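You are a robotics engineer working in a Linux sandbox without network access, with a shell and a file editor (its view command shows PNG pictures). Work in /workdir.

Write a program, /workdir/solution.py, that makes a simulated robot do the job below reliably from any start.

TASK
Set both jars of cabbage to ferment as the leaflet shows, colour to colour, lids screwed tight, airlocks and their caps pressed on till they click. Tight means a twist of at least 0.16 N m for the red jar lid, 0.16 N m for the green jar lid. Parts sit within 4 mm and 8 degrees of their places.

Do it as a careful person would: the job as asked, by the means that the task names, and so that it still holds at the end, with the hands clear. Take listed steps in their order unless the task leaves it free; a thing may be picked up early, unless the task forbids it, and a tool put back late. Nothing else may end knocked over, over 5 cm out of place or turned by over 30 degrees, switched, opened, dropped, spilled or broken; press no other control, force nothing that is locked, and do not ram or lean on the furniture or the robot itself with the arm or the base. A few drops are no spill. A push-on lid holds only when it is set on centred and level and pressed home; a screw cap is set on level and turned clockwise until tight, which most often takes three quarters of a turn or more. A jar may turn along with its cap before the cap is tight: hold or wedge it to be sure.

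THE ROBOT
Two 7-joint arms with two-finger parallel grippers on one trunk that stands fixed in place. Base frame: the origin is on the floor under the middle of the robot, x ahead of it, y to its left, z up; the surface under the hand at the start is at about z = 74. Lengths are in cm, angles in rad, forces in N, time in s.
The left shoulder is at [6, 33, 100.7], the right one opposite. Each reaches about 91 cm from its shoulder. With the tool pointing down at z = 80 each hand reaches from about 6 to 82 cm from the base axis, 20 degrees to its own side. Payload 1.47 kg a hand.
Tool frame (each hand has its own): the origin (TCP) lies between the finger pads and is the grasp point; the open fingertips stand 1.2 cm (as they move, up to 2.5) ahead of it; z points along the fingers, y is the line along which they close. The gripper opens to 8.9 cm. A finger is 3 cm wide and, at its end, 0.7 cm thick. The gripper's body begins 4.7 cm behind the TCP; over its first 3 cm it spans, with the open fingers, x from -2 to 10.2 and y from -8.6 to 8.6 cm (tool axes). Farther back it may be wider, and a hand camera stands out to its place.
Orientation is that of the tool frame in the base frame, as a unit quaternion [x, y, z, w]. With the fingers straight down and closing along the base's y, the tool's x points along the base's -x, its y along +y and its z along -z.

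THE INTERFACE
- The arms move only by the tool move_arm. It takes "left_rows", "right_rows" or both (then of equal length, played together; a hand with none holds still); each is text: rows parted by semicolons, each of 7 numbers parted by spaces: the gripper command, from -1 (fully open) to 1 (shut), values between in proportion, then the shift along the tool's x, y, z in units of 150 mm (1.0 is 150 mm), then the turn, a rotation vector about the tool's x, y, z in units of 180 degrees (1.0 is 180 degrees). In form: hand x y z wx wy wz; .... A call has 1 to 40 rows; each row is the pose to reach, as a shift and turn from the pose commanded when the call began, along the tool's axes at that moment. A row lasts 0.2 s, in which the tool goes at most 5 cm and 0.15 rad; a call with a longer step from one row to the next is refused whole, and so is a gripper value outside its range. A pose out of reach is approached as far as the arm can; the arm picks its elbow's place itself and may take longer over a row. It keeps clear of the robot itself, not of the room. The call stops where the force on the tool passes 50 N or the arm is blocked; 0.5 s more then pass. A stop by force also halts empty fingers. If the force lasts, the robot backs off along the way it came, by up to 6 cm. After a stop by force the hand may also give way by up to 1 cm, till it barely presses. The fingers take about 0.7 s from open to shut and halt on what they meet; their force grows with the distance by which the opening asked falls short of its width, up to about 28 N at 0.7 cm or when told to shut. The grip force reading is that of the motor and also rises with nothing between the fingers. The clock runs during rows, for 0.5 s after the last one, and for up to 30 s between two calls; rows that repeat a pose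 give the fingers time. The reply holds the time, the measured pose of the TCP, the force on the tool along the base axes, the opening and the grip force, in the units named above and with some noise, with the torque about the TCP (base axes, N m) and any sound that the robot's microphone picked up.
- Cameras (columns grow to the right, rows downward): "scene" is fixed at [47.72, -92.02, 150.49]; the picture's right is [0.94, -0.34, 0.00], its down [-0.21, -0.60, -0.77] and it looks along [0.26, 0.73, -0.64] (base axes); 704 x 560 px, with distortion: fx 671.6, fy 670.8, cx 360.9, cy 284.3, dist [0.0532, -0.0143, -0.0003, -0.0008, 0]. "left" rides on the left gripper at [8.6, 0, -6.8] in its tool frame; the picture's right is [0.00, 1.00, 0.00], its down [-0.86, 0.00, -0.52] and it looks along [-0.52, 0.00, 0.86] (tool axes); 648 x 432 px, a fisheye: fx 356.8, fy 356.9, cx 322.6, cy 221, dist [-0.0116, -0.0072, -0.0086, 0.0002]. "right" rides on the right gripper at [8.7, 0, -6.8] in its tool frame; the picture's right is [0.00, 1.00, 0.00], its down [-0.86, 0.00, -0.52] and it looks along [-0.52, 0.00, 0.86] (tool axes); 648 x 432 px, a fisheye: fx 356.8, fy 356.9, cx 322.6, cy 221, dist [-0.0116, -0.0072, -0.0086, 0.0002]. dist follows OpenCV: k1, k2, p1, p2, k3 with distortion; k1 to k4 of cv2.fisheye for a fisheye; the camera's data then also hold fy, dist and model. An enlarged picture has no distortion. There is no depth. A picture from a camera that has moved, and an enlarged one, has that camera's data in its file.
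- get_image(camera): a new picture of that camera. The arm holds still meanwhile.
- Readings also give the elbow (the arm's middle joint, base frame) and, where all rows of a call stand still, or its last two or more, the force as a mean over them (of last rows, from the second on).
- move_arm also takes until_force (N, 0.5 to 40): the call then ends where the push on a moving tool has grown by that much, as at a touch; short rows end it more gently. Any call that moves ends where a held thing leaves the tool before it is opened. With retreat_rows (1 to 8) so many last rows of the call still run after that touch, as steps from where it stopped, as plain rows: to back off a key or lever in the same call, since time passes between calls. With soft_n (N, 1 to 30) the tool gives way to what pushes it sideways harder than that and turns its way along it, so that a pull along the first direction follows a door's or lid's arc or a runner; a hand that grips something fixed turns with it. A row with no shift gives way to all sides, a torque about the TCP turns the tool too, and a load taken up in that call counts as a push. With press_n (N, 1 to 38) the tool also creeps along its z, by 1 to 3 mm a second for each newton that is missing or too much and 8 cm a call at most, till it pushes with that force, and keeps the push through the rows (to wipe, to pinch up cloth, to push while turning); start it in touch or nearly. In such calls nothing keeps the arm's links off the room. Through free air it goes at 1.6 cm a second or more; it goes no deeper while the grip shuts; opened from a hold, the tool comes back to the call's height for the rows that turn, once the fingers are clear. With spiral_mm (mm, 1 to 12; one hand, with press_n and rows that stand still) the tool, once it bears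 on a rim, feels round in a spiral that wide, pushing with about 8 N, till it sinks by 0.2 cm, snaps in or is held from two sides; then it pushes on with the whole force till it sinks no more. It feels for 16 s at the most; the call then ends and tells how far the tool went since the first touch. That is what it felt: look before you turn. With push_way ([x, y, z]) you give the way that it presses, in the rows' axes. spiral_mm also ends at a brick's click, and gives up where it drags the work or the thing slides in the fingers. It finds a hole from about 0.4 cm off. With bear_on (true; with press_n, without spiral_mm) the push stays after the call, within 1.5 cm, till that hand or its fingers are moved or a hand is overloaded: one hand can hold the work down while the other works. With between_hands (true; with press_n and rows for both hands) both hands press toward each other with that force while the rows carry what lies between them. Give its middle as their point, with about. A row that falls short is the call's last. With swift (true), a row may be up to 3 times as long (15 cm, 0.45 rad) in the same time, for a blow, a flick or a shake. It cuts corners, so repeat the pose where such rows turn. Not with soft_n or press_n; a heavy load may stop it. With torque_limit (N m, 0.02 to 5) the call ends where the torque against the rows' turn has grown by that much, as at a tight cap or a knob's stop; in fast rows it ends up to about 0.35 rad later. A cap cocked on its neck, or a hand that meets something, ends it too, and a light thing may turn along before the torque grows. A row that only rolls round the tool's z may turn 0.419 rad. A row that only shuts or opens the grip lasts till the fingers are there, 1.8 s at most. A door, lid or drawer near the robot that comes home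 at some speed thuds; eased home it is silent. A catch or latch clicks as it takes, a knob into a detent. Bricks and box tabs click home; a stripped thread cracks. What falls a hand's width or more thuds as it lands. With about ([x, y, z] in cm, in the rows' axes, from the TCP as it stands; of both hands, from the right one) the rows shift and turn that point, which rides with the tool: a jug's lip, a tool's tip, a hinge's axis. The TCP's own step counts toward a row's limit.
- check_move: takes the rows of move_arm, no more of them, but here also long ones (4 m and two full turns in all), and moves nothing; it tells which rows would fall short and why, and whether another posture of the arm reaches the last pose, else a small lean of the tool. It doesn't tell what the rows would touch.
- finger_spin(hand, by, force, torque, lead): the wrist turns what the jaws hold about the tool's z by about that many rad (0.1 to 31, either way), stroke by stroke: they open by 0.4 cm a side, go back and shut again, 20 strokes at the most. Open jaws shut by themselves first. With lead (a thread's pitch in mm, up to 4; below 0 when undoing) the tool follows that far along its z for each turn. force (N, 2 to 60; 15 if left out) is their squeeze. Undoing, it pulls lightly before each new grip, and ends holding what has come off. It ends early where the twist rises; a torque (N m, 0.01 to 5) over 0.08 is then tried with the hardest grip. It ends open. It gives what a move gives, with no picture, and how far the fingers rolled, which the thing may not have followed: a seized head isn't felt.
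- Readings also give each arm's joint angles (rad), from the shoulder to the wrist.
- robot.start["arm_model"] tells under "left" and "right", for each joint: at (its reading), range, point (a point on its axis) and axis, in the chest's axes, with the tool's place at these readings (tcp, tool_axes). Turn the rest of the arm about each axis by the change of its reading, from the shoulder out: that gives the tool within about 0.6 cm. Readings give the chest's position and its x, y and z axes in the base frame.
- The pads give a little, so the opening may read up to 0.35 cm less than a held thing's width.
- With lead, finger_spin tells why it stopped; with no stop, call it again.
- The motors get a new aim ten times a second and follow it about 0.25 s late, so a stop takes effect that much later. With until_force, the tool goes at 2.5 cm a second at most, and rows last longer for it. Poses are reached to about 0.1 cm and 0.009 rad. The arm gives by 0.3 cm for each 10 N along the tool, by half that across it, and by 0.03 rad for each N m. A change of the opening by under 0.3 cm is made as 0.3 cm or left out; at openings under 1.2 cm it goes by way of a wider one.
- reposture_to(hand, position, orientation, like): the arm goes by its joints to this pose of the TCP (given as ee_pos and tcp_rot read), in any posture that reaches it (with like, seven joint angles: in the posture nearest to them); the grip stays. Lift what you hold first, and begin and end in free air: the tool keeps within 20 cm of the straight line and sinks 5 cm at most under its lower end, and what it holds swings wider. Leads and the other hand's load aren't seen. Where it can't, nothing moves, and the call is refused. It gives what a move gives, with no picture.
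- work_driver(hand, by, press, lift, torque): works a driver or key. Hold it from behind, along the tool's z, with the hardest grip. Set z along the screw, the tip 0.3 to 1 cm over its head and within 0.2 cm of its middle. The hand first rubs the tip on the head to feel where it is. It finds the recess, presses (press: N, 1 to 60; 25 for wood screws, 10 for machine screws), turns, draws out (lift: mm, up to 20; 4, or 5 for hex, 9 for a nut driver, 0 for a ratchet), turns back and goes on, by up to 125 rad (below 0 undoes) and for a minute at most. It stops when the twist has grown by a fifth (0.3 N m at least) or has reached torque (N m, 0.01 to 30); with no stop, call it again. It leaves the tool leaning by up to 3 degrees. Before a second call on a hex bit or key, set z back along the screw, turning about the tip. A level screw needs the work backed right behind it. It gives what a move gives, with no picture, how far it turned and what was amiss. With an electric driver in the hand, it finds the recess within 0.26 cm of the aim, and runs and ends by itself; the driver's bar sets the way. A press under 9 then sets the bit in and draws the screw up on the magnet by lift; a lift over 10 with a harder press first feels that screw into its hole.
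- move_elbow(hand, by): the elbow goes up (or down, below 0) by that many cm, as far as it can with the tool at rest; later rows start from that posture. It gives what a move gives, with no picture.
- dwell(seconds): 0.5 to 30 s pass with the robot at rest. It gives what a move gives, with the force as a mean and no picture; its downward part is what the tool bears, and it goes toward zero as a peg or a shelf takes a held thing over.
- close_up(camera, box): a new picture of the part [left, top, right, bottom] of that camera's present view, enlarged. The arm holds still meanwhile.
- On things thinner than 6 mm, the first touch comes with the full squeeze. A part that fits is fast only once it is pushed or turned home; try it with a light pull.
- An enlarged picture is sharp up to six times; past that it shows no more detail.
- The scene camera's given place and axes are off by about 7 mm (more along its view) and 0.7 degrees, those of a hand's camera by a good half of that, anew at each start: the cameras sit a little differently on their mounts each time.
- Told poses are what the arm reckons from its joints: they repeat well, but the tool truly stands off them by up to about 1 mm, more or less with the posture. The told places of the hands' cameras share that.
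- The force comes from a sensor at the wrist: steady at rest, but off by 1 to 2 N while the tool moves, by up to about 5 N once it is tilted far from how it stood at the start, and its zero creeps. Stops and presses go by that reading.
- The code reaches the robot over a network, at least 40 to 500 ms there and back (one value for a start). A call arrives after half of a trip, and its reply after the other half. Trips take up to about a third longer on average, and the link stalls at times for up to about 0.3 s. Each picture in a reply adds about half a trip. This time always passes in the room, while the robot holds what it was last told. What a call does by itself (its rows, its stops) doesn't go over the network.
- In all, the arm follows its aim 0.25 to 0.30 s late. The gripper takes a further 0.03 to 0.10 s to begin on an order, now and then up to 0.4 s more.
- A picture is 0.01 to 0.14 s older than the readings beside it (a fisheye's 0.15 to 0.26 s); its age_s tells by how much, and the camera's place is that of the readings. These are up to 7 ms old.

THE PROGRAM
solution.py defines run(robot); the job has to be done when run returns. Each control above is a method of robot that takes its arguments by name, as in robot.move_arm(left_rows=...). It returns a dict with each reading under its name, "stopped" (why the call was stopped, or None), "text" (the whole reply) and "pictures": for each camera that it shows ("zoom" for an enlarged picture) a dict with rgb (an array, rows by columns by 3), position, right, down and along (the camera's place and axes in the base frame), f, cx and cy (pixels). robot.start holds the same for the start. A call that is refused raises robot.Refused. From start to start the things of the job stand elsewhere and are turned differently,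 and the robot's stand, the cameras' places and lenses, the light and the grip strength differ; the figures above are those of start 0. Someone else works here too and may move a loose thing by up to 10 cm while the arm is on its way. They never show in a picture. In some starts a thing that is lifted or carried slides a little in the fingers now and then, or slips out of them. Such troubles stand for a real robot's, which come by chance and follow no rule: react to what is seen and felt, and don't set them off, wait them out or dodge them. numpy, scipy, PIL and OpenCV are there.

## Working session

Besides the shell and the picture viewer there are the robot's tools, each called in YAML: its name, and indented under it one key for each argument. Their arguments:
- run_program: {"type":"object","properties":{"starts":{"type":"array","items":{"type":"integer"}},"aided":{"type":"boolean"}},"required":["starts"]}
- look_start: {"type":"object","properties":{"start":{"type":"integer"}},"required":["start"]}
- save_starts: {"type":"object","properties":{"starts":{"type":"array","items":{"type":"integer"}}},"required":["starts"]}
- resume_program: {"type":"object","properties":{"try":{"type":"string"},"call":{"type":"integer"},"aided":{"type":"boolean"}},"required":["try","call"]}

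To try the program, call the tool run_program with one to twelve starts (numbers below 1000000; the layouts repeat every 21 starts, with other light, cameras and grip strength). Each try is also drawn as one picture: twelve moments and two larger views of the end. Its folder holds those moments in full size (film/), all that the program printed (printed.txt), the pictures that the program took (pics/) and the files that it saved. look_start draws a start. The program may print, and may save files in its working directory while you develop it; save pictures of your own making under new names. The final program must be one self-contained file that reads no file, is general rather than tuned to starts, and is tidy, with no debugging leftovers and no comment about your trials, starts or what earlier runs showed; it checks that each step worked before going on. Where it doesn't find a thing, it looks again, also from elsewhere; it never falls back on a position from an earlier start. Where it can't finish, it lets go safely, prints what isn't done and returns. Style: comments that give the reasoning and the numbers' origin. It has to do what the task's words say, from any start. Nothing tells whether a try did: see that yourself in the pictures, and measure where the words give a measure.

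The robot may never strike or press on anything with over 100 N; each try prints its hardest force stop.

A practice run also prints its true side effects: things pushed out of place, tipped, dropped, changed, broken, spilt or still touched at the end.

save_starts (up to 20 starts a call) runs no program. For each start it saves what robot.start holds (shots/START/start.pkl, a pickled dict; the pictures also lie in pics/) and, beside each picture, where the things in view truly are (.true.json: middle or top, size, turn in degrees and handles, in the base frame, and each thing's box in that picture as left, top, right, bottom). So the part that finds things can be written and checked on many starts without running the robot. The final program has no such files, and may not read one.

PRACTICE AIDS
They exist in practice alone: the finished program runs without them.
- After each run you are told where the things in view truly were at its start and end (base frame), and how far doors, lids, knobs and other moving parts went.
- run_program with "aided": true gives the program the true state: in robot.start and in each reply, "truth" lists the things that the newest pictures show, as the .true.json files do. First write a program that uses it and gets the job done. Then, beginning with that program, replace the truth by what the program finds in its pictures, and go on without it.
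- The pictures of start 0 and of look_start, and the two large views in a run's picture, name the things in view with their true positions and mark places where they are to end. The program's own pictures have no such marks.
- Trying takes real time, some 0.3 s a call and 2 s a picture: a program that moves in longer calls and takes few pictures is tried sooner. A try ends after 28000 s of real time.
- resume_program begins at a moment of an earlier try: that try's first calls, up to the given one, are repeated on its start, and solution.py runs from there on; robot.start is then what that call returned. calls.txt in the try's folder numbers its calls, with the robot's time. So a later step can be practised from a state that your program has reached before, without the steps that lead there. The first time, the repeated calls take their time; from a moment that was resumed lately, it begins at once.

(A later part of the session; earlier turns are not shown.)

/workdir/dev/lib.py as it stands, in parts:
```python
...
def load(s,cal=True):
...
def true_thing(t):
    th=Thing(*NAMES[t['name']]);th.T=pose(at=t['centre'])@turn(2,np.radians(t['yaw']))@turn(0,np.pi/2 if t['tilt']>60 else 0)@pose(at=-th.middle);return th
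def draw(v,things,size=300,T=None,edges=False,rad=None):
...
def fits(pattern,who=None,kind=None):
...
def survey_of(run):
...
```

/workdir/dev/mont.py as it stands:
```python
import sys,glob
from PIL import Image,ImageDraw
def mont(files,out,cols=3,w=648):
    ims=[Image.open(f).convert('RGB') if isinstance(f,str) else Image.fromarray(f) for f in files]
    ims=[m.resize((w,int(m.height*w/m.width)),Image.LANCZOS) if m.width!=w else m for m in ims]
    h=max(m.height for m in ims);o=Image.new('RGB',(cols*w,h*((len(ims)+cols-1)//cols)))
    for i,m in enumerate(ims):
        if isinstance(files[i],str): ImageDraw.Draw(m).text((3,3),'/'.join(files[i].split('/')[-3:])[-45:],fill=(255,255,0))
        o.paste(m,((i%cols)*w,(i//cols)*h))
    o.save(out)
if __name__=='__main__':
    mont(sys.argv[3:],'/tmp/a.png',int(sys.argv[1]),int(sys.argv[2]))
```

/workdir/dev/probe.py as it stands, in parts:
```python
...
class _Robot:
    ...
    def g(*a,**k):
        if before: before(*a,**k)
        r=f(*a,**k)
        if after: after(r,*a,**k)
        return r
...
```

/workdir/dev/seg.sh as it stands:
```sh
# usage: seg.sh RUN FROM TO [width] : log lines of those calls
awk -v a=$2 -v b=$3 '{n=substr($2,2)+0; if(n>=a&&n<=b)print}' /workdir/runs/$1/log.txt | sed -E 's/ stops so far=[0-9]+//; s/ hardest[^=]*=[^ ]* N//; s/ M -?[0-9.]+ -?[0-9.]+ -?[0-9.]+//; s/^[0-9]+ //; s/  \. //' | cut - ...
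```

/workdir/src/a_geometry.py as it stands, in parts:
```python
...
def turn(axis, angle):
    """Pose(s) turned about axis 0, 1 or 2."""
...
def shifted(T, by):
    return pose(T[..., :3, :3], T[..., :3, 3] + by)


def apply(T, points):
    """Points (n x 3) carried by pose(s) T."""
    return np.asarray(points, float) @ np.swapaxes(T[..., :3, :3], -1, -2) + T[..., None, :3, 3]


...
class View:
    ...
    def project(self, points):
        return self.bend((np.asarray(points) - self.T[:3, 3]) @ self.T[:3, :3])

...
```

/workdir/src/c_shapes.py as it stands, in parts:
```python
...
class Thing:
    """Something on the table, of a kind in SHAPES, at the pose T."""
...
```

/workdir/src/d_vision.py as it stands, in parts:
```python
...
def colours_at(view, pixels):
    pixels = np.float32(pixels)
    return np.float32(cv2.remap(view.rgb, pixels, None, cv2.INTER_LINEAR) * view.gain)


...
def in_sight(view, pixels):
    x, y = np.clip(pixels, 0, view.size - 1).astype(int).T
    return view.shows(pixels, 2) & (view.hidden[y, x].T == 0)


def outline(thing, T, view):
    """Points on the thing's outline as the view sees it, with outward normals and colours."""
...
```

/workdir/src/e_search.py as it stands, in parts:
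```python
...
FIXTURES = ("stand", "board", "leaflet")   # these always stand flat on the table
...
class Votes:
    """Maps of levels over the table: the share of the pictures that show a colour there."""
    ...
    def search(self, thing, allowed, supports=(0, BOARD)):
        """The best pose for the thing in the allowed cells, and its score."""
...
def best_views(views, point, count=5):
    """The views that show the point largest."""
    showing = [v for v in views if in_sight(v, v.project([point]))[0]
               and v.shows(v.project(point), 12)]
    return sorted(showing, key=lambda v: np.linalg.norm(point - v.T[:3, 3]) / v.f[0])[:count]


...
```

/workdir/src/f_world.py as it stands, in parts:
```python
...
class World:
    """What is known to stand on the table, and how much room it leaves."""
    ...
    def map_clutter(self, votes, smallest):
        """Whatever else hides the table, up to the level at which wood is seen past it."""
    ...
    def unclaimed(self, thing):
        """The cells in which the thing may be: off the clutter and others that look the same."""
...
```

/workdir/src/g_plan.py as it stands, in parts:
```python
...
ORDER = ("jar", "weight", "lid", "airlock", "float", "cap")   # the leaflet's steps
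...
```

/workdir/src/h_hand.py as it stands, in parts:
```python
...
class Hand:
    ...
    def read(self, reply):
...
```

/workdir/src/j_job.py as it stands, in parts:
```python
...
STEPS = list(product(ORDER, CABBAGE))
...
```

```bash
cd /workdir; cat > /tmp/t1.py <<'E'
exec(open('dev/lib.py').read())
V,tr=survey_of('020_start53')
for t in tr:
    if 'green' in t['name'] or 'leaf' in t['name']: print(t['name'],t['centre'],t['tilt'],t['yaw'])
W=World();W.things=[Thing('stand'),Thing('board'),Thing('board'),Thing('leaflet')]+[Thing(k,None if k in('weight','float') else c) for k,c in STEPS];vo=Votes(V)
_settle=settle
def settle(th,T,views):
    r=_settle(th,T,views)
    if th.colour=='green' and th.kind!='jar': print('   ',th,apply(T,[th.middle])[0],'->',apply(r[0],[th.middle])[0],f'{r[1]:.2f}',len(views),[v.camera[0] for v in views])
    return r
for kinds,sm in((FIXTURES,10.5),(ORDER,3.5)):
    for th in W.things:
        if th.kind in kinds:
            th.T,sc=vo.search(th,W.unclaimed(th));print(th,None if th.T is None else th.centre,round(sc,2))
    W.map_clutter(vo,sm)
ims=[]
for n in('green jar lid','green airlock cap'):
    th=true_thing([t for t in tr if t['name']==n][0])
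    ims+=[draw(v,th,240,edges=True) for v in best_views(V,th.centre)]
cv2.imwrite('/tmp/a.png',mont(ims,5)[...,::-1]) if 0 else None
import inspect;print(inspect.getsource(mont))
pickle.dump(ims,open('/tmp/ims.pkl','wb'))
E
python3 /tmp/t1.py
```

```text
green jar lid [45.6, 9.6, 76.4] 25 -148.0
green airlock [64.7, -60.5, 75.6] 90 93.0
green airlock cap [43.8, 24.3, 74.7] 0 -79.0
stand [ 65.707 -10.292  75.6  ] 0.88
board [61.088 20.258 74.8  ] 0.67
board [ 59.609 -40.393  74.8  ] 0.63
leaflet [95.213 -8.402 87.207] 0.7
red jar [58.283 44.672 77.535] 0.57
green jar [ 71.728 -63.252  77.535] 0.55
weight [ 56.822 -52.365  77.15 ] 0.66
weight [57.115  8.461 77.15 ] 0.6
red lid [ 68.829 -33.248  76.9  ] 0.89
    green lid [ 65.  -60.   76.9] -> [ 65.163 -60.15   75.39 ] 0.73 4 ['r', 'r', 'r', 's']
    green lid [ 65.  -61.5  75.3] -> [ 65.207 -60.743  75.828] 0.68 5 ['r', 'r', 'r', 'r', 's']
    green lid [45.  10.  75.3] -> [45.533  9.653 76.463] 0.65 5 ['l', 'l', 'l', 'r', 'r']
    green lid [46.   9.5 76.9] -> [45.53   9.651 76.461] 0.65 5 ['l', 'l', 'l', 'r', 'r']
    green lid [ 87.  -21.   76.9] -> [ 87.201 -21.084  76.043] 0.25 5 ['r', 'r', 'r', 'r', 'l']
    green lid [44.5 24.  76.9] -> [43.97  25.553 74.931] 0.41 5 ['l', 'l', 'l', 'l', 'r']
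    green lid [43.  24.5 75.3] -> [42.631 23.839 74.805] 0.24 5 ['l', 'l', 'l', 'l', 'r']
    green lid [ 68.  -58.5  76.9] -> [ 65.596 -58.677  76.868] 0.45 5 ['r', 'r', 'r', 'r', 'r']
    green lid [ 87.5 -21.5  75.3] -> [ 87.619 -21.124  76.678] 0.22 5 ['r', 'r', 'r', 'r', 'l']
    green lid [ 68.  -60.   75.3] -> [ 67.037 -60.669  75.728] 0.33 5 ['r', 'r', 'r', 'r', 'r']
green lid [ 65.163 -60.15   75.39 ] 0.73
red airlock [82.617 25.895 75.597] 0.8
    green airlock [ 63.469 -58.358  77.197] -> [ 64.515 -60.566  75.597] 0.88 5 ['r', 'r', 'r', 'r', 's']
    green airlock [ 85.   -20.5   79.14] -> [ 85.072 -20.574  79.587] 0.27 5 ['r', 'r', 'r', 'r', 'l']
    green airlock [45.358  8.969 75.597] -> [45.717 10.32  76.135] 0.25 5 ['l', 'l', 'l', 'r', 'r']
    green airlock [ 85.5  -20.5   77.54] -> [ 85.841 -20.672  77.909] 0.24 5 ['r', 'r', 'r', 'r', 'l']
    green airlock [44.858 24.031 77.197] -> [44.229 23.837 75.647] 0.46 5 ['l', 'l', 'l', 'l', 'r']
    green airlock [43.858 24.531 75.597] -> [44.277 23.817 75.705] 0.45 5 ['l', 'l', 'l', 'l', 'r']
    green airlock [45.5  23.5  77.54] -> [44.257 23.978 76.453] 0.31 5 ['l', 'l', 'l', 'l', 'l']
    green airlock [ 67.469 -58.642  77.197] -> [ 65.53  -60.522  75.597] 0.42 5 ['r', 'r', 'r', 'r', 'r']
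    green airlock [45.858 10.031 77.197] -> [44.938 10.249 75.846] 0.29 5 ['l', 'l', 'l', 'r', 'r']
    green airlock [46.5  23.   79.14] -> [44.399 23.718 76.501] 0.36 5 ['l', 'l', 'l', 'l', 'l']
green airlock [44.229 23.837 75.647] 0.46
float [ 60.606 -40.3    77.535] 0.89
float [62.11  20.253 77.535] 0.55
red cap [ 47.43  -18.371  74.72 ] 0.91
    green cap [ 86.5  -21.    76.32] -> [ 86.234 -20.77   77.665] 0.48 5 ['r', 'r', 'r', 'r', 'l']
    green cap [45.   10.   74.72] -> [45.008 10.051 74.227] 0.30 5 ['l', 'l', 'l', 'r', 'r']
    green cap [ 66.5  -58.5   76.32] -> [ 66.287 -59.894  76.32 ] 0.53 5 ['r', 'r', 'r', 'r', 'r']
    green cap [ 64.   -58.5   76.32] -> [ 63.994 -60.714  75.679] 0.49 5 ['r', 'r', 'r', 'r', 'r']
    green cap [ 65.   -62.5   74.72] -> [ 65.468 -60.845  75.433] 0.38 4 ['r', 'r', 'r', 's']
    green cap [42.   24.   74.72] -> [43.774 24.357 75.116] 0.71 5 ['l', 'l', 'l', 'r', 'r']
    green cap [46.    9.5  76.32] -> [47.288  8.958 77.745] 0.36 5 ['l', 'l', 'l', 'r', 'r']
    green cap [45.5  12.   76.32] -> [46.075 10.954 76.016] 0.40 5 ['l', 'l', 'l', 'r', 'r']
    green cap [46.    7.   76.32] -> [46.209  7.117 76.71 ] 0.20 5 ['l', 'l', 'l', 'r', 'r']
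    green cap [ 87.   -22.    74.72] -> [ 86.25  -20.757  77.633] 0.49 5 ['r', 'r', 'r', 'r', 'l']
green cap [ 86.25  -20.757  77.633] 0.49
def mont(files,out,cols=3,w=648):
    ims=[Image.open(f).convert('RGB') if isinstance(f,str) else Image.fromarray(f) for f in files]
    ims=[m.resize((w,int(m.height*w/m.width)),Image.LANCZOS) if m.width!=w else m for m in ims]
    h=max(m.height for m in ims);o=Image.new('RGB',(cols*w,h*((len(ims)+cols-1)//cols)))
    for i,m in enumerate(ims):
        if isinstance(files[i],str): ImageDraw.Draw(m).text((3,3),'/'.join(files[i].split('/')[-3:])[-45:],fill=(255,255,0))
        o.paste(m,((i%cols)*w,(i//cols)*h))
    o.save(out)
```

```bash
cd /workdir; cat dev/stats.py; cat runs/01[6-9]_*/log.txt runs/020_*/log.txt | awk '$3=="locate"{k=($4=="red"||$4=="green")?$5:$4; s=($4=="red"||$4=="green")?$6:$5; if(s<0.72 && k!="jar" && k!="weight" && k!="stand" && s>0.35) print}' | cut -c1-130 | head -50
```

```text
import sys,glob,re,collections,numpy as np
S=collections.defaultdict(list);R=collections.defaultdict(list);P=collections.defaultdict(list)
for f in sorted(sum([glob.glob(f'/workdir/runs/{p}_*/log.txt') for p in sys.argv[1:]],[])):
    L=open(f).read().split('\n');base=None;mh=[]
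    for l in L:
        m=re.match(r'\d+ c\d+ (locate|grasp|sight_base|measure_hold|sits) (?:red |green )?(\w+) ([\d.]+)',l)
        if '==== STEP' in l: step=l.split()[4]
        if 'heard=snap' in l: P[step].append((re.search(r'un=(\d+)',l) or [0,'?'])[1])
        if 'fingers rolled' in l: P['spin'].append(re.search(r'rolled=([\d.]{3})',l)[1]+('' if 'torque' in l else '!'))
        if not m: continue
        e=np.array(l.split('err')[1].split()[:3],float) if 'err' in l else None
        if m[1]=='measure_hold':
            S[m[1],m[2]].append(float(m[3]))
            if base is not None and e is not None: R[m[2]].append(np.hypot(*(e-base)[:2]))
            base=None;continue
        S[m[1],m[2]].append(float(m[3]));base=e if m[1]=='sight_base' else None
for k in sorted(S): v=np.sort(S[k]);print(*k,len(v),'low',*(v[:5]*100).round().astype(int),'med',int(np.median(v)*100))
for k in R: v=np.sort(R[k]);print('relative error',k,'med %.2f'%np.median(v),'worst',v[-5:].round(2))
for k in P: print(k,*P[k])
504 c233 locate green airlock 0.65 d -0.0 0.1 0.1 at 71.0 -41.5 78.0 t0 err 0.13 -0.10 -0.07 t0
742 c316 locate float 0.37 d -0.5 -1.4 -0.7 at 50.0 -69.9 78.9 t22 err -15.28 -62.96 -14.23 t0
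548 c225 locate red airlock 0.71 d -0.1 -0.1 -0.0 at 72.2 35.9 77.9 t1 err -0.07 0.10 -0.17 t0
447 c202 locate green lid 0.50 d 0.1 0.1 0.2 at 65.3 -60.0 75.6 t121 err 19.65 -69.61 -0.79 t25
455 c206 locate green lid 0.47 d 0.0 -0.1 0.2 at 65.3 -60.5 75.6 t119 err 19.66 -70.09 -0.81 t25
640 c289 locate green airlock 0.49 d -0.1 0.3 0.1 at 44.1 24.1 75.8 t36 err -20.48 84.38 0.19 t90
901 c441 locate green cap 0.49 d -0.1 -0.2 -0.3 at 86.1 -20.9 77.4 t29 err 42.33 -45.23 2.69 t0
912 c446 locate green cap 0.58 d 0.1 -0.2 0.2 at 86.2 -21.1 77.6 t45 err 42.41 -45.42 2.93 t0
919 c451 locate green cap 0.36 d -0.4 0.2 0.4 at 85.8 -20.9 78.1 t60 err 42.00 -45.17 3.36 t0
926 c455 locate green cap 0.51 d 0.8 -0.2 -0.4 at 85.5 -20.7 78.1 t94 err 41.66 -44.98 3.42 t0
939 c463 locate green cap 0.59 d -0.5 -0.5 0.7 at 85.4 -21.0 78.1 t63 err 41.63 -45.29 3.44 t0
947 c467 locate green cap 0.63 d 0.2 1.1 -0.3 at 85.7 -19.9 77.8 t72 err 41.85 -44.16 3.09 t0
956 c471 locate green cap 0.60 d 0.7 -1.3 -0.1 at 86.4 -21.1 77.6 t63 err 42.56 -45.44 2.95 t0
552 c229 locate green airlock 0.61 d 0.0 0.1 0.1 at 70.8 -41.4 78.0 t0 err -0.11 0.01 -0.06 t0
1061 c549 locate float 0.43 d -0.0 0.0 0.0 at 104.9 -21.8 75.1 t90 err 36.90 -23.34 -18.02 t0
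1356 c690 locate float 0.46 d -0.0 0.1 -0.2 at 88.8 -24.7 74.6 t100 err 20.81 -26.24 -18.48 t0
1366 c696 locate float 0.44 d -0.2 0.1 0.5 at 88.6 -24.6 75.1 t90 err 20.62 -26.10 -18.02 t0
1373 c701 locate float 0.38 d 0.9 -0.0 -0.9 at 89.2 -24.5 77.0 t30 err 21.24 -25.99 -16.14 t0
1515 c769 locate float 0.40 d 0.0 0.0 0.0 at 104.9 -21.8 75.1 t90 err 36.90 -23.29 -18.02 t0
654 c312 locate float 0.62 d 0.0 -0.0 -0.0 at 62.3 34.3 77.5 t0 err 0.06 0.05 0.04 t0
```

```bash
cd /workdir; grep -n "==== STEP\|SETBACK\|LOOKOVER" runs/020_start60/log.txt | tail -22; cat runs/01[6-9]_*/log.txt runs/020_*/log.txt | awk '$3=="sight_base" && $5=="airlock"{print $4,$6}' | sort -k1,1 -k2,2n | awk '{a[$1]=a[$1]" "$2} END{for(k in a)print k,a[k]}'
```

```text
62:184 c74 ==== STEP jar green
88:236 c102 ==== STEP weight red
114:280 c129 ==== STEP weight green
138:321 c154 ==== STEP lid red
158:358 c174 ==== STEP lid red
185:437 c202 ==== STEP lid green
213:514 c231 ==== STEP airlock red
239:557 c258 ==== STEP airlock green
258:588 c277 ==== STEP airlock green
291:651 c311 ==== STEP float red
316:689 c337 ==== STEP float green
339:725 c361 ==== STEP cap red
372:788 c395 SETBACK the red cap did not click
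373:788 c395 ==== STEP cap red
400:836 c424 SETBACK the red airlock is not where it was
408:848 c432 ==== LOOKOVER red
435:893 c462 ==== STEP float red
511:1116 c576 SETBACK the float is nowhere to be seen
512:1116 c576 ==== STEP float red
584:1356 c690 SETBACK there is no way to take the float
585:1356 c690 ==== STEP float red
654:1573 c796 SETBACK the float is nowhere to be seen
red  0.15 0.19 0.28 0.54 0.61 0.62 0.63 0.64 0.64 0.65 0.66 0.66 0.66 0.66 0.67 0.67 0.67 0.67 0.68 0.68 0.68 0.68 0.68 0.68 0.68 0.68 0.69 0.69 0.69 0.69 0.69 0.69 0.69 0.69 0.69 0.69 0.70 0.70 0.70 0.70 0.70 0.70 0.71 0.71 0.71 0.71 0.71 0.71 0.71 0.71 0.71 0.71 0.71 0.71 0.71 0.71 0.72 0.72 0.72 0.72 0.72 0.72 0.72 0.72 0.72 0.72 0.72 0.72 0.73 0.73 0.73 0.73 0.73 0.73 0.73 0.73 0.74 0.74 0.74 0.74 0.75 0.75 0.78 0.79 0.82 0.82 0.84
green  0.48 0.52 0.57 0.59 0.59 0.60 0.62 0.62 0.62 0.63 0.64 0.64 0.64 0.64 0.64 0.64 0.64 0.64 0.65 0.65 0.65 0.65 0.66 0.66 0.66 0.66 0.66 0.66 0.66 0.67 0.67 0.67 0.67 0.67 0.67 0.67 0.68 0.68 0.68 0.68 0.68 0.69 0.69 0.69 0.69 0.69 0.69 0.69 0.69 0.69 0.70 0.70 0.70 0.70 0.70 0.70 0.70 0.70 0.71 0.71 0.71 0.71 0.71 0.71 0.71 0.71 0.71 0.71 0.71 0.71 0.71 0.72 0.72 0.72 0.72 0.72 0.72 0.73 0.73 0.73 0.73 0.73 0.73 0.73 0.74 0.74 0.74 0.74 0.74 0.75 0.76 0.76 0.78
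```

```bash
cd /workdir; grep -n "red airlock" runs/020_start60/log.txt | cut -c1-140; bash dev/seg.sh 020_start60 372 462 150 | grep -v " repo " | head -90; ls runs/020_start60 | grep -E "sight_base_airlock|sits_dome|sits_airlock"
```

```text
19:70 c31 STOCK red airlock at 72.3 35.8 77.5 t0 err 0.03 0.04 -0.56 t0
217:522 c236 locate red airlock 0.73 d -0.0 -0.1 0.5 at 72.3 35.7 78.0 t0 err 0.02 -0.08 -0.08 t0
218:522 c236 PLAN red airlock left tilt 7 hold 7 w3.2 open 4.8 final True cost 0.0
221:526 c239 grasp red airlock 0.68 n35 d -0.01 -0.03 -0.01 r0.1 at 72.3 35.7 78.0 t0 err 0.01 -0.11 -0.09 t0
229:540 c249 measure_hold red airlock 0.74 n20 d -0.15 -0.06 0.03 r0.5 at 63.8 -4.9 94.5 t0 err -0.05 -0.13 -0.04 t0
238:557 c258 sits red airlock 0.66 n35 d -0.04 0.10 -0.01 r1.0 at 67.9 1.1 92.5 t1 err -0.05 -0.06 -0.07 t0
306:673 c327 sight_base red airlock 0.64 n72 d 0.01 0.01 0.02 r2.5 at 68.0 1.2 92.6 t0 err -0.04 -0.05 -0.04 t0
354:749 c377 sight_base red airlock 0.19 n75 d 0.25 -0.04 0.04 r0.4 at 68.2 1.1 92.6 t0 err 0.21 -0.09 -0.02 t0
389:817 c412 sight_base red airlock 0.28 n66 d -0.22 0.28 -0.10 r3.7 at 68.0 1.4 92.4 t0 err -0.01 0.19 -0.16 t0
399:836 c424 sight_base red airlock 0.15 n73 d 0.20 0.35 -0.00 r1.5 at 68.2 1.7 92.5 t0 err 0.20 0.54 -0.06 t0
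400:836 c424 SETBACK the red airlock is not where it was
434:893 c462 sits red airlock 0.42 n86 d -0.20 0.28 0.09 r4.2 at 67.9 1.1 92.6 t4 err -0.05 -0.09 0.02 t0
c372 r move 70.34 -31.78 81.58 F -0.2 -0.3 -0.6 w 3.8
c376 r move 65.79 5.29 102.01 F 0.0 0.1 -0.3 w 3.8
c377 sight_base red airlock 0.19 n75 d 0.25 -0.04 0.04 r0.4 at 68.2 1.1 92.6 t0 err 0.21 -0.09 -0.02 t0
c379 measure_hold red cap 0.83 n26 d -0.01 -0.14 0.06 r0.2 at 66.0 5.2 99.8 t0 err -0.09 -0.12 0.08 t0
c380 r move 67.91 1.26 99.86 F -0.1 0.3 -0.4 w 3.8
c381 r move 67.97 1.24 99.40 F -0.3 0.1 -0.8 w 3.8
c382 r move 68.00 1.23 99.16 F 0.2 0.2 0.2 w 3.8 un=3 stopped=FORCE
c383 r move 68.01 1.20 99.15 F -0.2 0.3 2.5 w 3.8
c384 r move 68.00 1.24 98.51 F 0.9 0.0 0.5 w 3.8 un=8 stopped=FORCE
c385 r move 68.04 1.25 98.51 F 0.8 0.2 0.5 w 3.8 un=14 stopped=FORCE
c386 r move 67.99 1.19 98.42 F -0.1 0.4 -0.5 w 5.4
c387 r move 67.28 1.19 101.02 F 0.1 0.1 -0.7 w 5.4
c388 r move 69.01 1.29 100.53 F -0.1 0.2 -0.4 w 5.4
c389 r move 69.03 1.28 100.54 F -0.2 0.2 -0.5 w 2.39
c390 r move 69.18 1.55 99.77 F -0.6 0.8 1.6 w 2.28 un=28 stopped=FORCE
c391 r move 69.12 1.42 100.35 F -0.5 0.3 -0.5 w 2.39
c392 r move 69.55 1.71 99.58 F 0.1 0.3 2.5 w 2.03 un=39 stopped=FORCE
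c393 r move 69.11 1.33 100.26 F -0.3 0.3 -0.4 w 2.36
c394 r move 69.03 1.39 100.24 F -0.2 0.1 -0.7 w 4.48
c395 r move 68.36 1.22 103.13 F -0.6 0.3 -0.9 w 4.48
c395 SETBACK the red cap did not click
c395 ==== STEP cap red
c400 sits red cap 0.66 n72 d -0.20 0.03 0.20 r1.1 at 68.0 1.1 95.9 t0 err 0.01 -0.06 0.02 t0
c400 PLAN red cap right tilt 15 hold 15 w3.8 open 5.4 final True cost 0.1
c402 r move 37.75 -36.14 114.41 F -0.3 0.3 -0.1 w 5.36
c404 grasp red cap 0.69 n35 d -0.04 -0.01 0.16 r0.0 at 68.0 1.1 95.9 t0 err -0.03 -0.07 -0.02 t0
c405 r move 67.84 0.93 98.09 F 0.0 0.4 -0.4 w 5.36 un=6
c406 r move 67.82 0.97 98.08 F -0.4 1.0 -0.4 w 3.8
c407 r move 67.83 0.99 98.89 F -0.5 0.8 -0.7 w 3.8 un=3
c408 r move 67.82 0.91 101.82 F 0.2 0.4 -0.4 w 3.8
c409 r move 66.03 -1.02 101.90 F -0.1 0.4 -0.7 w 3.8
c411 r move 64.02 7.04 99.89 F -0.1 0.5 -0.5 w 3.8
c412 sight_base red airlock 0.28 n66 d -0.22 0.28 -0.10 r3.7 at 68.0 1.4 92.4 t0 err -0.01 0.19 -0.16 t0
c414 measure_hold red cap 0.85 n25 d 0.01 -0.08 0.23 r0.2 at 64.2 7.1 97.8 t0 err -0.07 -0.04 0.13 t0
c415 r move 67.83 1.38 99.83 F -0.2 0.4 -0.6 w 3.8
c416 r move 67.76 1.28 99.26 F 0.0 0.4 -0.4 w 3.8
c417 r move 67.78 1.36 99.03 F -0.1 0.6 0.4 w 3.8 un=3 stopped=FORCE
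c418 r move 67.78 1.36 99.02 F 0.7 0.3 3.0 w 3.8
c419 r move 67.78 1.37 99.02 F 0.5 0.3 0.4 w 3.8 un=8 stopped=FORCE
c420 r move 67.70 1.27 99.24 F 0.0 0.5 -0.6 w 3.8
c421 r move 67.71 -2.57 101.57 F 0.0 0.8 -0.4 w 3.8
c423 r move 63.86 3.30 99.78 F 0.2 0.4 -0.4 w 3.8
c424 sight_base red airlock 0.15 n73 d 0.20 0.35 -0.00 r1.5 at 68.2 1.7 92.5 t0 err 0.20 0.54 -0.06 t0
c424 SETBACK the red airlock is not where it was
c425 r move 63.85 3.29 103.76 F 0.0 0.5 -0.4 w 3.8 un=8
c426 r move 67.79 1.23 100.79 F -0.3 0.7 -0.6 w 3.8
c428 measure_hold red cap 0.83 n24 d -0.04 -0.08 0.01 r0.4 at 68.0 1.2 98.7 t1 err -0.04 -0.11 0.14 t1
c429 r move 67.78 1.01 98.36 F 0.0 0.2 -0.4 w 3.8 un=4
c430 r move 67.83 1.13 98.07 F -0.9 0.0 0.7 w 3.8 un=3 stopped=FORCE
c431 r move 67.81 1.12 98.06 F -0.3 0.5 -0.3 w 5.43
c432 r move 67.24 0.78 100.59 F 0.2 0.5 -0.7 w 5.43
c432 ==== LOOKOVER red
c437 sits dome 0.00 n54 d 0.00 0.00 0.00 r0.0 at 68.0 1.4 94.9 t0
c441 sits dome 0.00 n53 d 0.00 0.00 0.00 r0.0 at 68.0 1.4 94.9 t0
c441 NOT SITTING float
c447 locate stand 0.48 d 0.1 -0.0 0.0 at 65.9 -4.6 75.6 t0 err -0.05 -0.09 0.00 t0
c453 sits dome 0.00 n53 d 0.00 0.00 0.00 r0.0 at 68.1 1.3 94.9 t0
c457 sits dome 0.00 n54 d 0.00 0.00 0.00 r0.0 at 68.1 1.3 94.9 t0
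c457 NOT SITTING float
c462 sits red airlock 0.42 n86 d -0.20 0.28 0.09 r4.2 at 67.9 1.1 92.6 t4 err -0.05 -0.09 0.02 t0
c462 ==== STEP float red
o067_sits_airlock.jpg
o080_sits_airlock.jpg
o084_sight_base_airlock.jpg
o085_sight_base_airlock.jpg
o088_sits_dome.jpg
o092_sight_base_airlock.jpg
o093_sight_base_airlock.jpg
o096_sits_dome.jpg
o100_sight_base_airlock.jpg
o101_sight_base_airlock.jpg
o107_sight_base_airlock.jpg
o108_sight_base_airlock.jpg
o111_sight_base_airlock.jpg
o112_sight_base_airlock.jpg
o115_sits_dome.jpg
o116_sits_dome.jpg
o117_sits_dome.jpg
o118_sits_dome.jpg
o121_sits_dome.jpg
o122_sits_dome.jpg
o123_sits_dome.jpg
o124_sits_dome.jpg
o125_sits_airlock.jpg
o126_sits_airlock.jpg
o127_sits_dome.jpg
o128_sits_dome.jpg
o129_sits_dome.jpg
o130_sits_dome.jpg
```

```bash
cd /workdir/runs/020_start60; python3 ../../dev/mont.py 4 240 o084* o085* o100* o101* o107* o108* o125* o126*; cd /workdir; cat > /tmp/t1.py <<'E'
exec(open('dev/lib.py').read())
for d in fits('020_start60','sight_base','airlock'):
    if d['colour']!='red': continue
    th=d['thing'];th.T=shifted(th.T,d['true']['centre']-th.centre)
    for v in d['views']:
        p,n,m=outline(th,th.T,v)
        ins=colours_at(v,v.project((p-n*.15)[None]));h=cv2.cvtColor(ins,cv2.COLOR_RGB2HSV)[0];h[:,0]=np.where(h[:,0]>240,h[:,0]-360,h[:,0])
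        out=colours_at(v,v.project((p+n*.2)[None]));o=cv2.cvtColor(out,cv2.COLOR_RGB2HSV)[0];o[:,0]=np.where(o[:,0]>240,o[:,0]-360,o[:,0])
        print(d['n'],v.camera,v.gain*255,'in hue',np.percentile(h[:,0],[10,50,90]).round(),'sat',np.median(h[:,1]).round(2),'out',np.percentile(o[:,0],[10,50,90]).round(),np.median(o[:,1]).round(2))
E
python3 /tmp/t1.py
```

```text
327 left [0.932 1.    1.229] in hue [-11.  -5.  -2.] sat 0.41 out [-2. -0. 33.] 0.67
327 left [0.932 1.    1.229] in hue [-5. -2. 14.] sat 0.4 out [-5. 27. 32.] 0.56
377 right [0.92  1.    1.418] in hue [-23. -13.  -6.] sat 0.39 out [-6. 29. 34.] 0.66
377 right [0.92  1.    1.418] in hue [-35. -18.  -5.] sat 0.38 out [-5. -3. 32.] 0.66
412 right [0.92  1.    1.418] in hue [-26. -19.  -8.] sat 0.39 out [-6. -3. 34.] 0.68
412 right [0.92  1.    1.418] in hue [-32. -19.   1.] sat 0.35 out [-5. 29. 72.] 0.35
424 right [0.92  1.    1.418] in hue [-28. -16.  -6.] sat 0.4 out [-5. -1. 33.] 0.67
424 right [0.92  1.    1.418] in hue [-33. -18.  -6.] sat 0.38 out [-6. 19. 50.] 0.63
```

View /tmp/a.png

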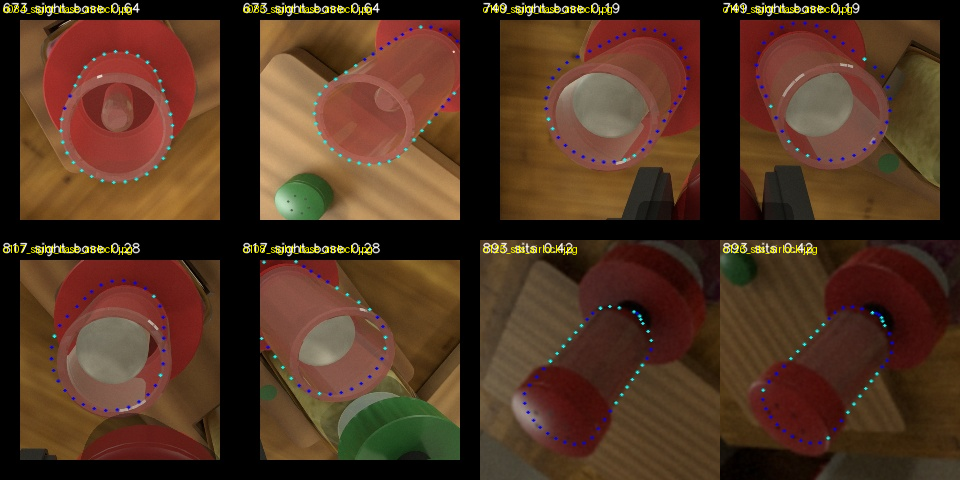

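```bash
cd /workdir; cat > /tmp/t1.py <<'E'
exec(open('dev/lib.py').read())
import collections
R=collections.defaultdict(lambda:collections.defaultdict(list))
for pat in('01[678]_*','020_*'):
  for d in fits(pat):
    if d['who'] not in('locate','sight_base') or d['true'] is None or d['kind']=='stand': continue
    th=d['thing']
    if np.linalg.norm(d['true']['centre']-th.centre)>.6: continue
    th.T=shifted(th.T,d['true']['centre']-th.centre)
    for v in d['views']:
        p,n,m=outline(th,th.T,v);k=m==0
        if k.sum()<8: continue
        ins=colours_at(v,v.project((p-n*.2)[k][None]));h=cv2.cvtColor(ins,cv2.COLOR_RGB2HSV)[0];h[:,0]=np.where(h[:,0]>240,h[:,0]-360,h[:,0])
        R[d['run'],v.camera][str(th)].append([*np.median(h,0),np.median(ins[0,:,2]/ins[0,:,1]),np.median(ins[0,:,0]/ins[0,:,1])])
pickle.dump({k:dict(v) for k,v in R.items()},open('/tmp/R.pkl','wb'))
for name in('red airlock','red lid','red cap','red jar','green airlock','green lid','green jar','float','weight'):
    a=np.array([np.median(v[name],0) for v in R.values() if name in v])
    print(f'{name:14}',len(a),'hue',np.percentile(a[:,0],[0,5,50,95,100]).round(),'sat',np.percentile(a[:,1],[0,50,100]).round(2),'val',np.percentile(a[:,2],[0,50,100]).round(2),*(('B/G',np.percentile(a[:,3],[0,5,50,95,100]).round(2),'R/G',np.percentile(a[:,4],[0,50,100]).round(2)) if ' ' not in name else ()))
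print({k:np.median(v,0).round(2) for k,v in R['020_start60','right'].items()})
E
python3 /tmp/t1.py
```

```text
red airlock    72 hue [-16.  -3.   2.   6.   7.] sat [0.35 0.43 0.5 ] val [0.34 0.6  0.86]
red lid        76 hue [-2. -1.  0.  2.  6.] sat [0.51 0.66 0.71] val [0.31 0.54 0.85]
red cap        40 hue [-4. -1.  1.  3.  3.] sat [0.59 0.66 0.68] val [0.33 0.47 0.64]
red jar        69 hue [-27. -24.  -2.  12.  16.] sat [0.3  0.43 0.5 ] val [0.27 0.43 0.59]
green airlock  66 hue [104. 111. 122. 134. 140.] sat [0.25 0.3  0.33] val [0.32 0.54 0.79]
green lid      71 hue [109. 118. 127. 138. 149.] sat [0.13 0.45 0.51] val [0.27 0.4  0.84]
green jar      58 hue [41. 47. 52. 57. 61.] sat [0.2  0.31 0.39] val [0.36 0.58 0.81]
float          80 hue [ 32.  37.  61. 206. 230.] sat [0.02 0.05 0.23] val [0.48 0.66 0.81] B/G [0.92 0.95 0.99 1.04 1.18] R/G [0.98 1.01 1.3 ]
weight         74 hue [113. 136. 174. 196. 217.] sat [0.07 0.1  0.26] val [0.42 0.57 0.8 ] B/G [0.95 0.96 0.99 1.04 1.18] R/G [0.89 0.93 0.96]
{'green jar': array([57.96,  0.2 ,  0.36,  0.8 ,  1.01], dtype=float32), 'weight': array([217.21,   0.26,   0.42,   1.18,   0.89], dtype=float32), 'red lid': array([-2.16,  0.71,  0.31,  1.07,  3.21], dtype=float32), 'green airlock': array([139.82,   0.3 ,   0.32,   0.82,   0.7 ], dtype=float32), 'green lid': array([145.69,   0.46,   0.38,   0.73,   0.54], dtype=float32), 'float': array([229.84,   0.16,   0.51,   1.18,   0.98], dtype=float32), 'red cap': array([-3.51,  0.64,  0.33,  1.1 ,  2.6 ], dtype=float32), 'red airlock': array([-15.57,   0.39,   0.45,   1.2 ,   1.63], dtype=float32)}
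```

```bash
cd /workdir; cat > /tmp/t1.py <<'E'
exec(open('dev/lib.py').read())
R=pickle.load(open('/tmp/R.pkl','rb'));rows=[]
for run in sorted({k[0] for k in R}):
    try: V,tr=survey_of(run)
    except Exception: continue
    sts=pickle.load(open(f'runs/{run}/states.pkl','rb'));T=[v for k,v in sts.items() if k!='start'][0]['T'][3]
    face=apply(T@turn(0,-np.pi/6),[(x,0,z) for x in np.arange(-19,20) for z in np.arange(2,28)])
    for c in('left','right'):
        if 'float' not in R.get((run,c),{}): continue
        S=[];A=[]
        for v in V:
            if v.camera!=c: continue
            u=v.project(face);k=in_sight(v,u)
            if k.any(): S.append(colours_at(v,u[k][None])[0])
            A.append(np.float32(cv2.resize(v.rgb,None,fx=.25,fy=.25,interpolation=cv2.INTER_AREA)*v.gain)[v.hidden[::4,::4]==0])
        S=np.vstack(S)+.003;S=S[S[:,1]>np.median(S[:,1])];A=np.vstack(A)+.003;r=A/A[:,1:2];g=np.ones(3)
        for _ in range(4): g=np.median(r[(np.abs(r/g-1).max(1)<.2)&(A[:,1]>.3)],0)
        f=np.median(R[run,c]['float'],0);p=np.median(S/S[:,1:2],0);rows.append((f[3],p[2],g[2],f[4],p[0],g[0],len(S)))
        if abs(f[3]-1)>.05 or abs(f[3]/p[2]-1)>.05 or abs(f[3]/g[2]-1)>.05: print(run,c,np.round(rows[-1],2))
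a=np.array(rows);print(len(a),a[:,6].min())
for n,x in(('now',a[:,0]),('leaflet',a[:,0]/a[:,1]),('neutral',a[:,0]/a[:,2]),('R now',a[:,3]),('R leaflet',a[:,3]/a[:,4]),('R neutral',a[:,3]/a[:,5])): print(n,np.percentile(x,[0,5,50,95,100]).round(3))
E
python3 /tmp/t1.py
```

```text
016_start0 right [   1.03    0.99    0.98    0.98    1.01    1.01 1318.  ]
016_start1 left [   1.01    0.93    0.95    0.99    1.04    1.03 1016.  ]
016_start1 right [   1.01    0.95    0.95    0.99    1.03    1.03 1196.  ]
016_start12 left [   0.96    0.91    0.91    1.01    1.05    1.04 1294.  ]
016_start12 right [  0.97   0.92   0.93   1.     1.03   1.03 902.  ]
016_start2 left [   0.99    0.92    0.94    1.      1.04    1.03 1194.  ]
016_start3 left [   0.95    0.92    0.92    1.03    1.03    1.04 1262.  ]
016_start3 right [  0.99   0.94   0.94   1.     1.02   1.02 986.  ]
016_start4 left [  0.98   0.93   0.96   1.01   1.04   1.03 891.  ]
016_start4 right [   0.99    0.93    0.93    0.99    1.03    1.03 1460.  ]
016_start5 right [   0.95    0.94    0.94    1.03    1.02    1.02 1204.  ]
017_start25 left [  1.04   0.96   0.98   1.     1.04   1.03 842.  ]
017_start25 right [   1.      0.95    0.95    1.      1.03    1.03 1433.  ]
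017_start30 left [   0.99    0.95    0.95    1.01    1.02    1.04 1082.  ]
017_start31 left [   1.04    0.97    0.97    0.99    1.03    1.03 1715.  ]
017_start31 right [  1.02   0.96   0.98   0.99   1.03   1.02 621.  ]
017_start35 left [   0.95    0.91    0.91    1.01    1.04    1.04 1492.  ]
017_start35 right [  0.96   0.91   0.91   1.     1.04   1.03 821.  ]
017_start39 left [   1.01    0.95    0.96    1.      1.03    1.02 1115.  ]
017_start39 right [   1.      0.95    0.95    1.      1.02    1.02 1128.  ]
017_start40 right [  1.05   1.01   1.01   0.98   1.     1.   795.  ]
018_start27 left [   1.      0.93    0.94    1.      1.03    1.03 1410.  ]
018_start29 left [   1.02    0.97    0.98    1.      1.02    1.02 1404.  ]
018_start34 left [  0.99   0.94   0.96   1.     1.04   1.02 785.  ]
018_start37 left [   1.      0.95    0.95    1.      1.04    1.04 1399.  ]
018_start41 left [   0.98    0.91    0.92    1.      1.05    1.05 1313.  ]
018_start41 right [   0.96    0.91    0.91    1.01    1.04    1.04 1120.  ]
018_start42 left [  0.98   0.9    0.93   1.     1.06   1.04 844.  ]
018_start42 right [   0.98    0.92    0.92    1.      1.04    1.04 1390.  ]
018_start46 left [  0.95   0.89   0.9    1.03   1.06   1.06 883.  ]
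018_start46 right [   0.97    0.91    0.91    1.01    1.04    1.04 1461.  ]
018_start49 left [   1.      0.94    0.94    1.01    1.03    1.03 1680.  ]
018_start49 right [  0.97   0.92   0.92   1.01   1.03   1.03 630.  ]
020_start42 left [  0.98   0.91   0.93   1.     1.06   1.04 844.  ]
020_start42 right [   0.98    0.92    0.92    1.      1.04    1.04 1340.  ]
020_start51 left [   1.03    0.97    0.98    1.      1.02    1.02 1068.  ]
020_start52 left [   0.93    0.9     0.89    1.06    1.06    1.07 1685.  ]
020_start52 right [  0.99   0.92   0.93   1.02   1.05   1.05 620.  ]
020_start53 left [   1.01    0.95    0.95    1.01    1.03    1.04 1011.  ]
020_start54 left [   0.99    0.94    0.94    1.01    1.03    1.04 1356.  ]
020_start60 left [   1.06    1.      1.01    1.3     1.02    1.02 1165.  ]
020_start60 right [   1.18    1.12    1.12    0.98    1.      1.   1121.  ]
020_start61 left [   0.92    0.9     0.9     1.05    1.04    1.04 1481.  ]
020_start61 right [  0.95   0.9    0.91   1.01   1.03   1.03 829.  ]
80 620.0
now [0.921 0.948 0.991 1.036 1.178]
leaflet [1.    1.013 1.047 1.078 1.081]
neutral [1.005 1.012 1.046 1.063 1.074]
R now [0.976 0.989 1.006 1.033 1.3  ]
R leaflet [0.946 0.958 0.983 1.011 1.273]
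R neutral [0.952 0.964 0.982 1.006 1.279]
```

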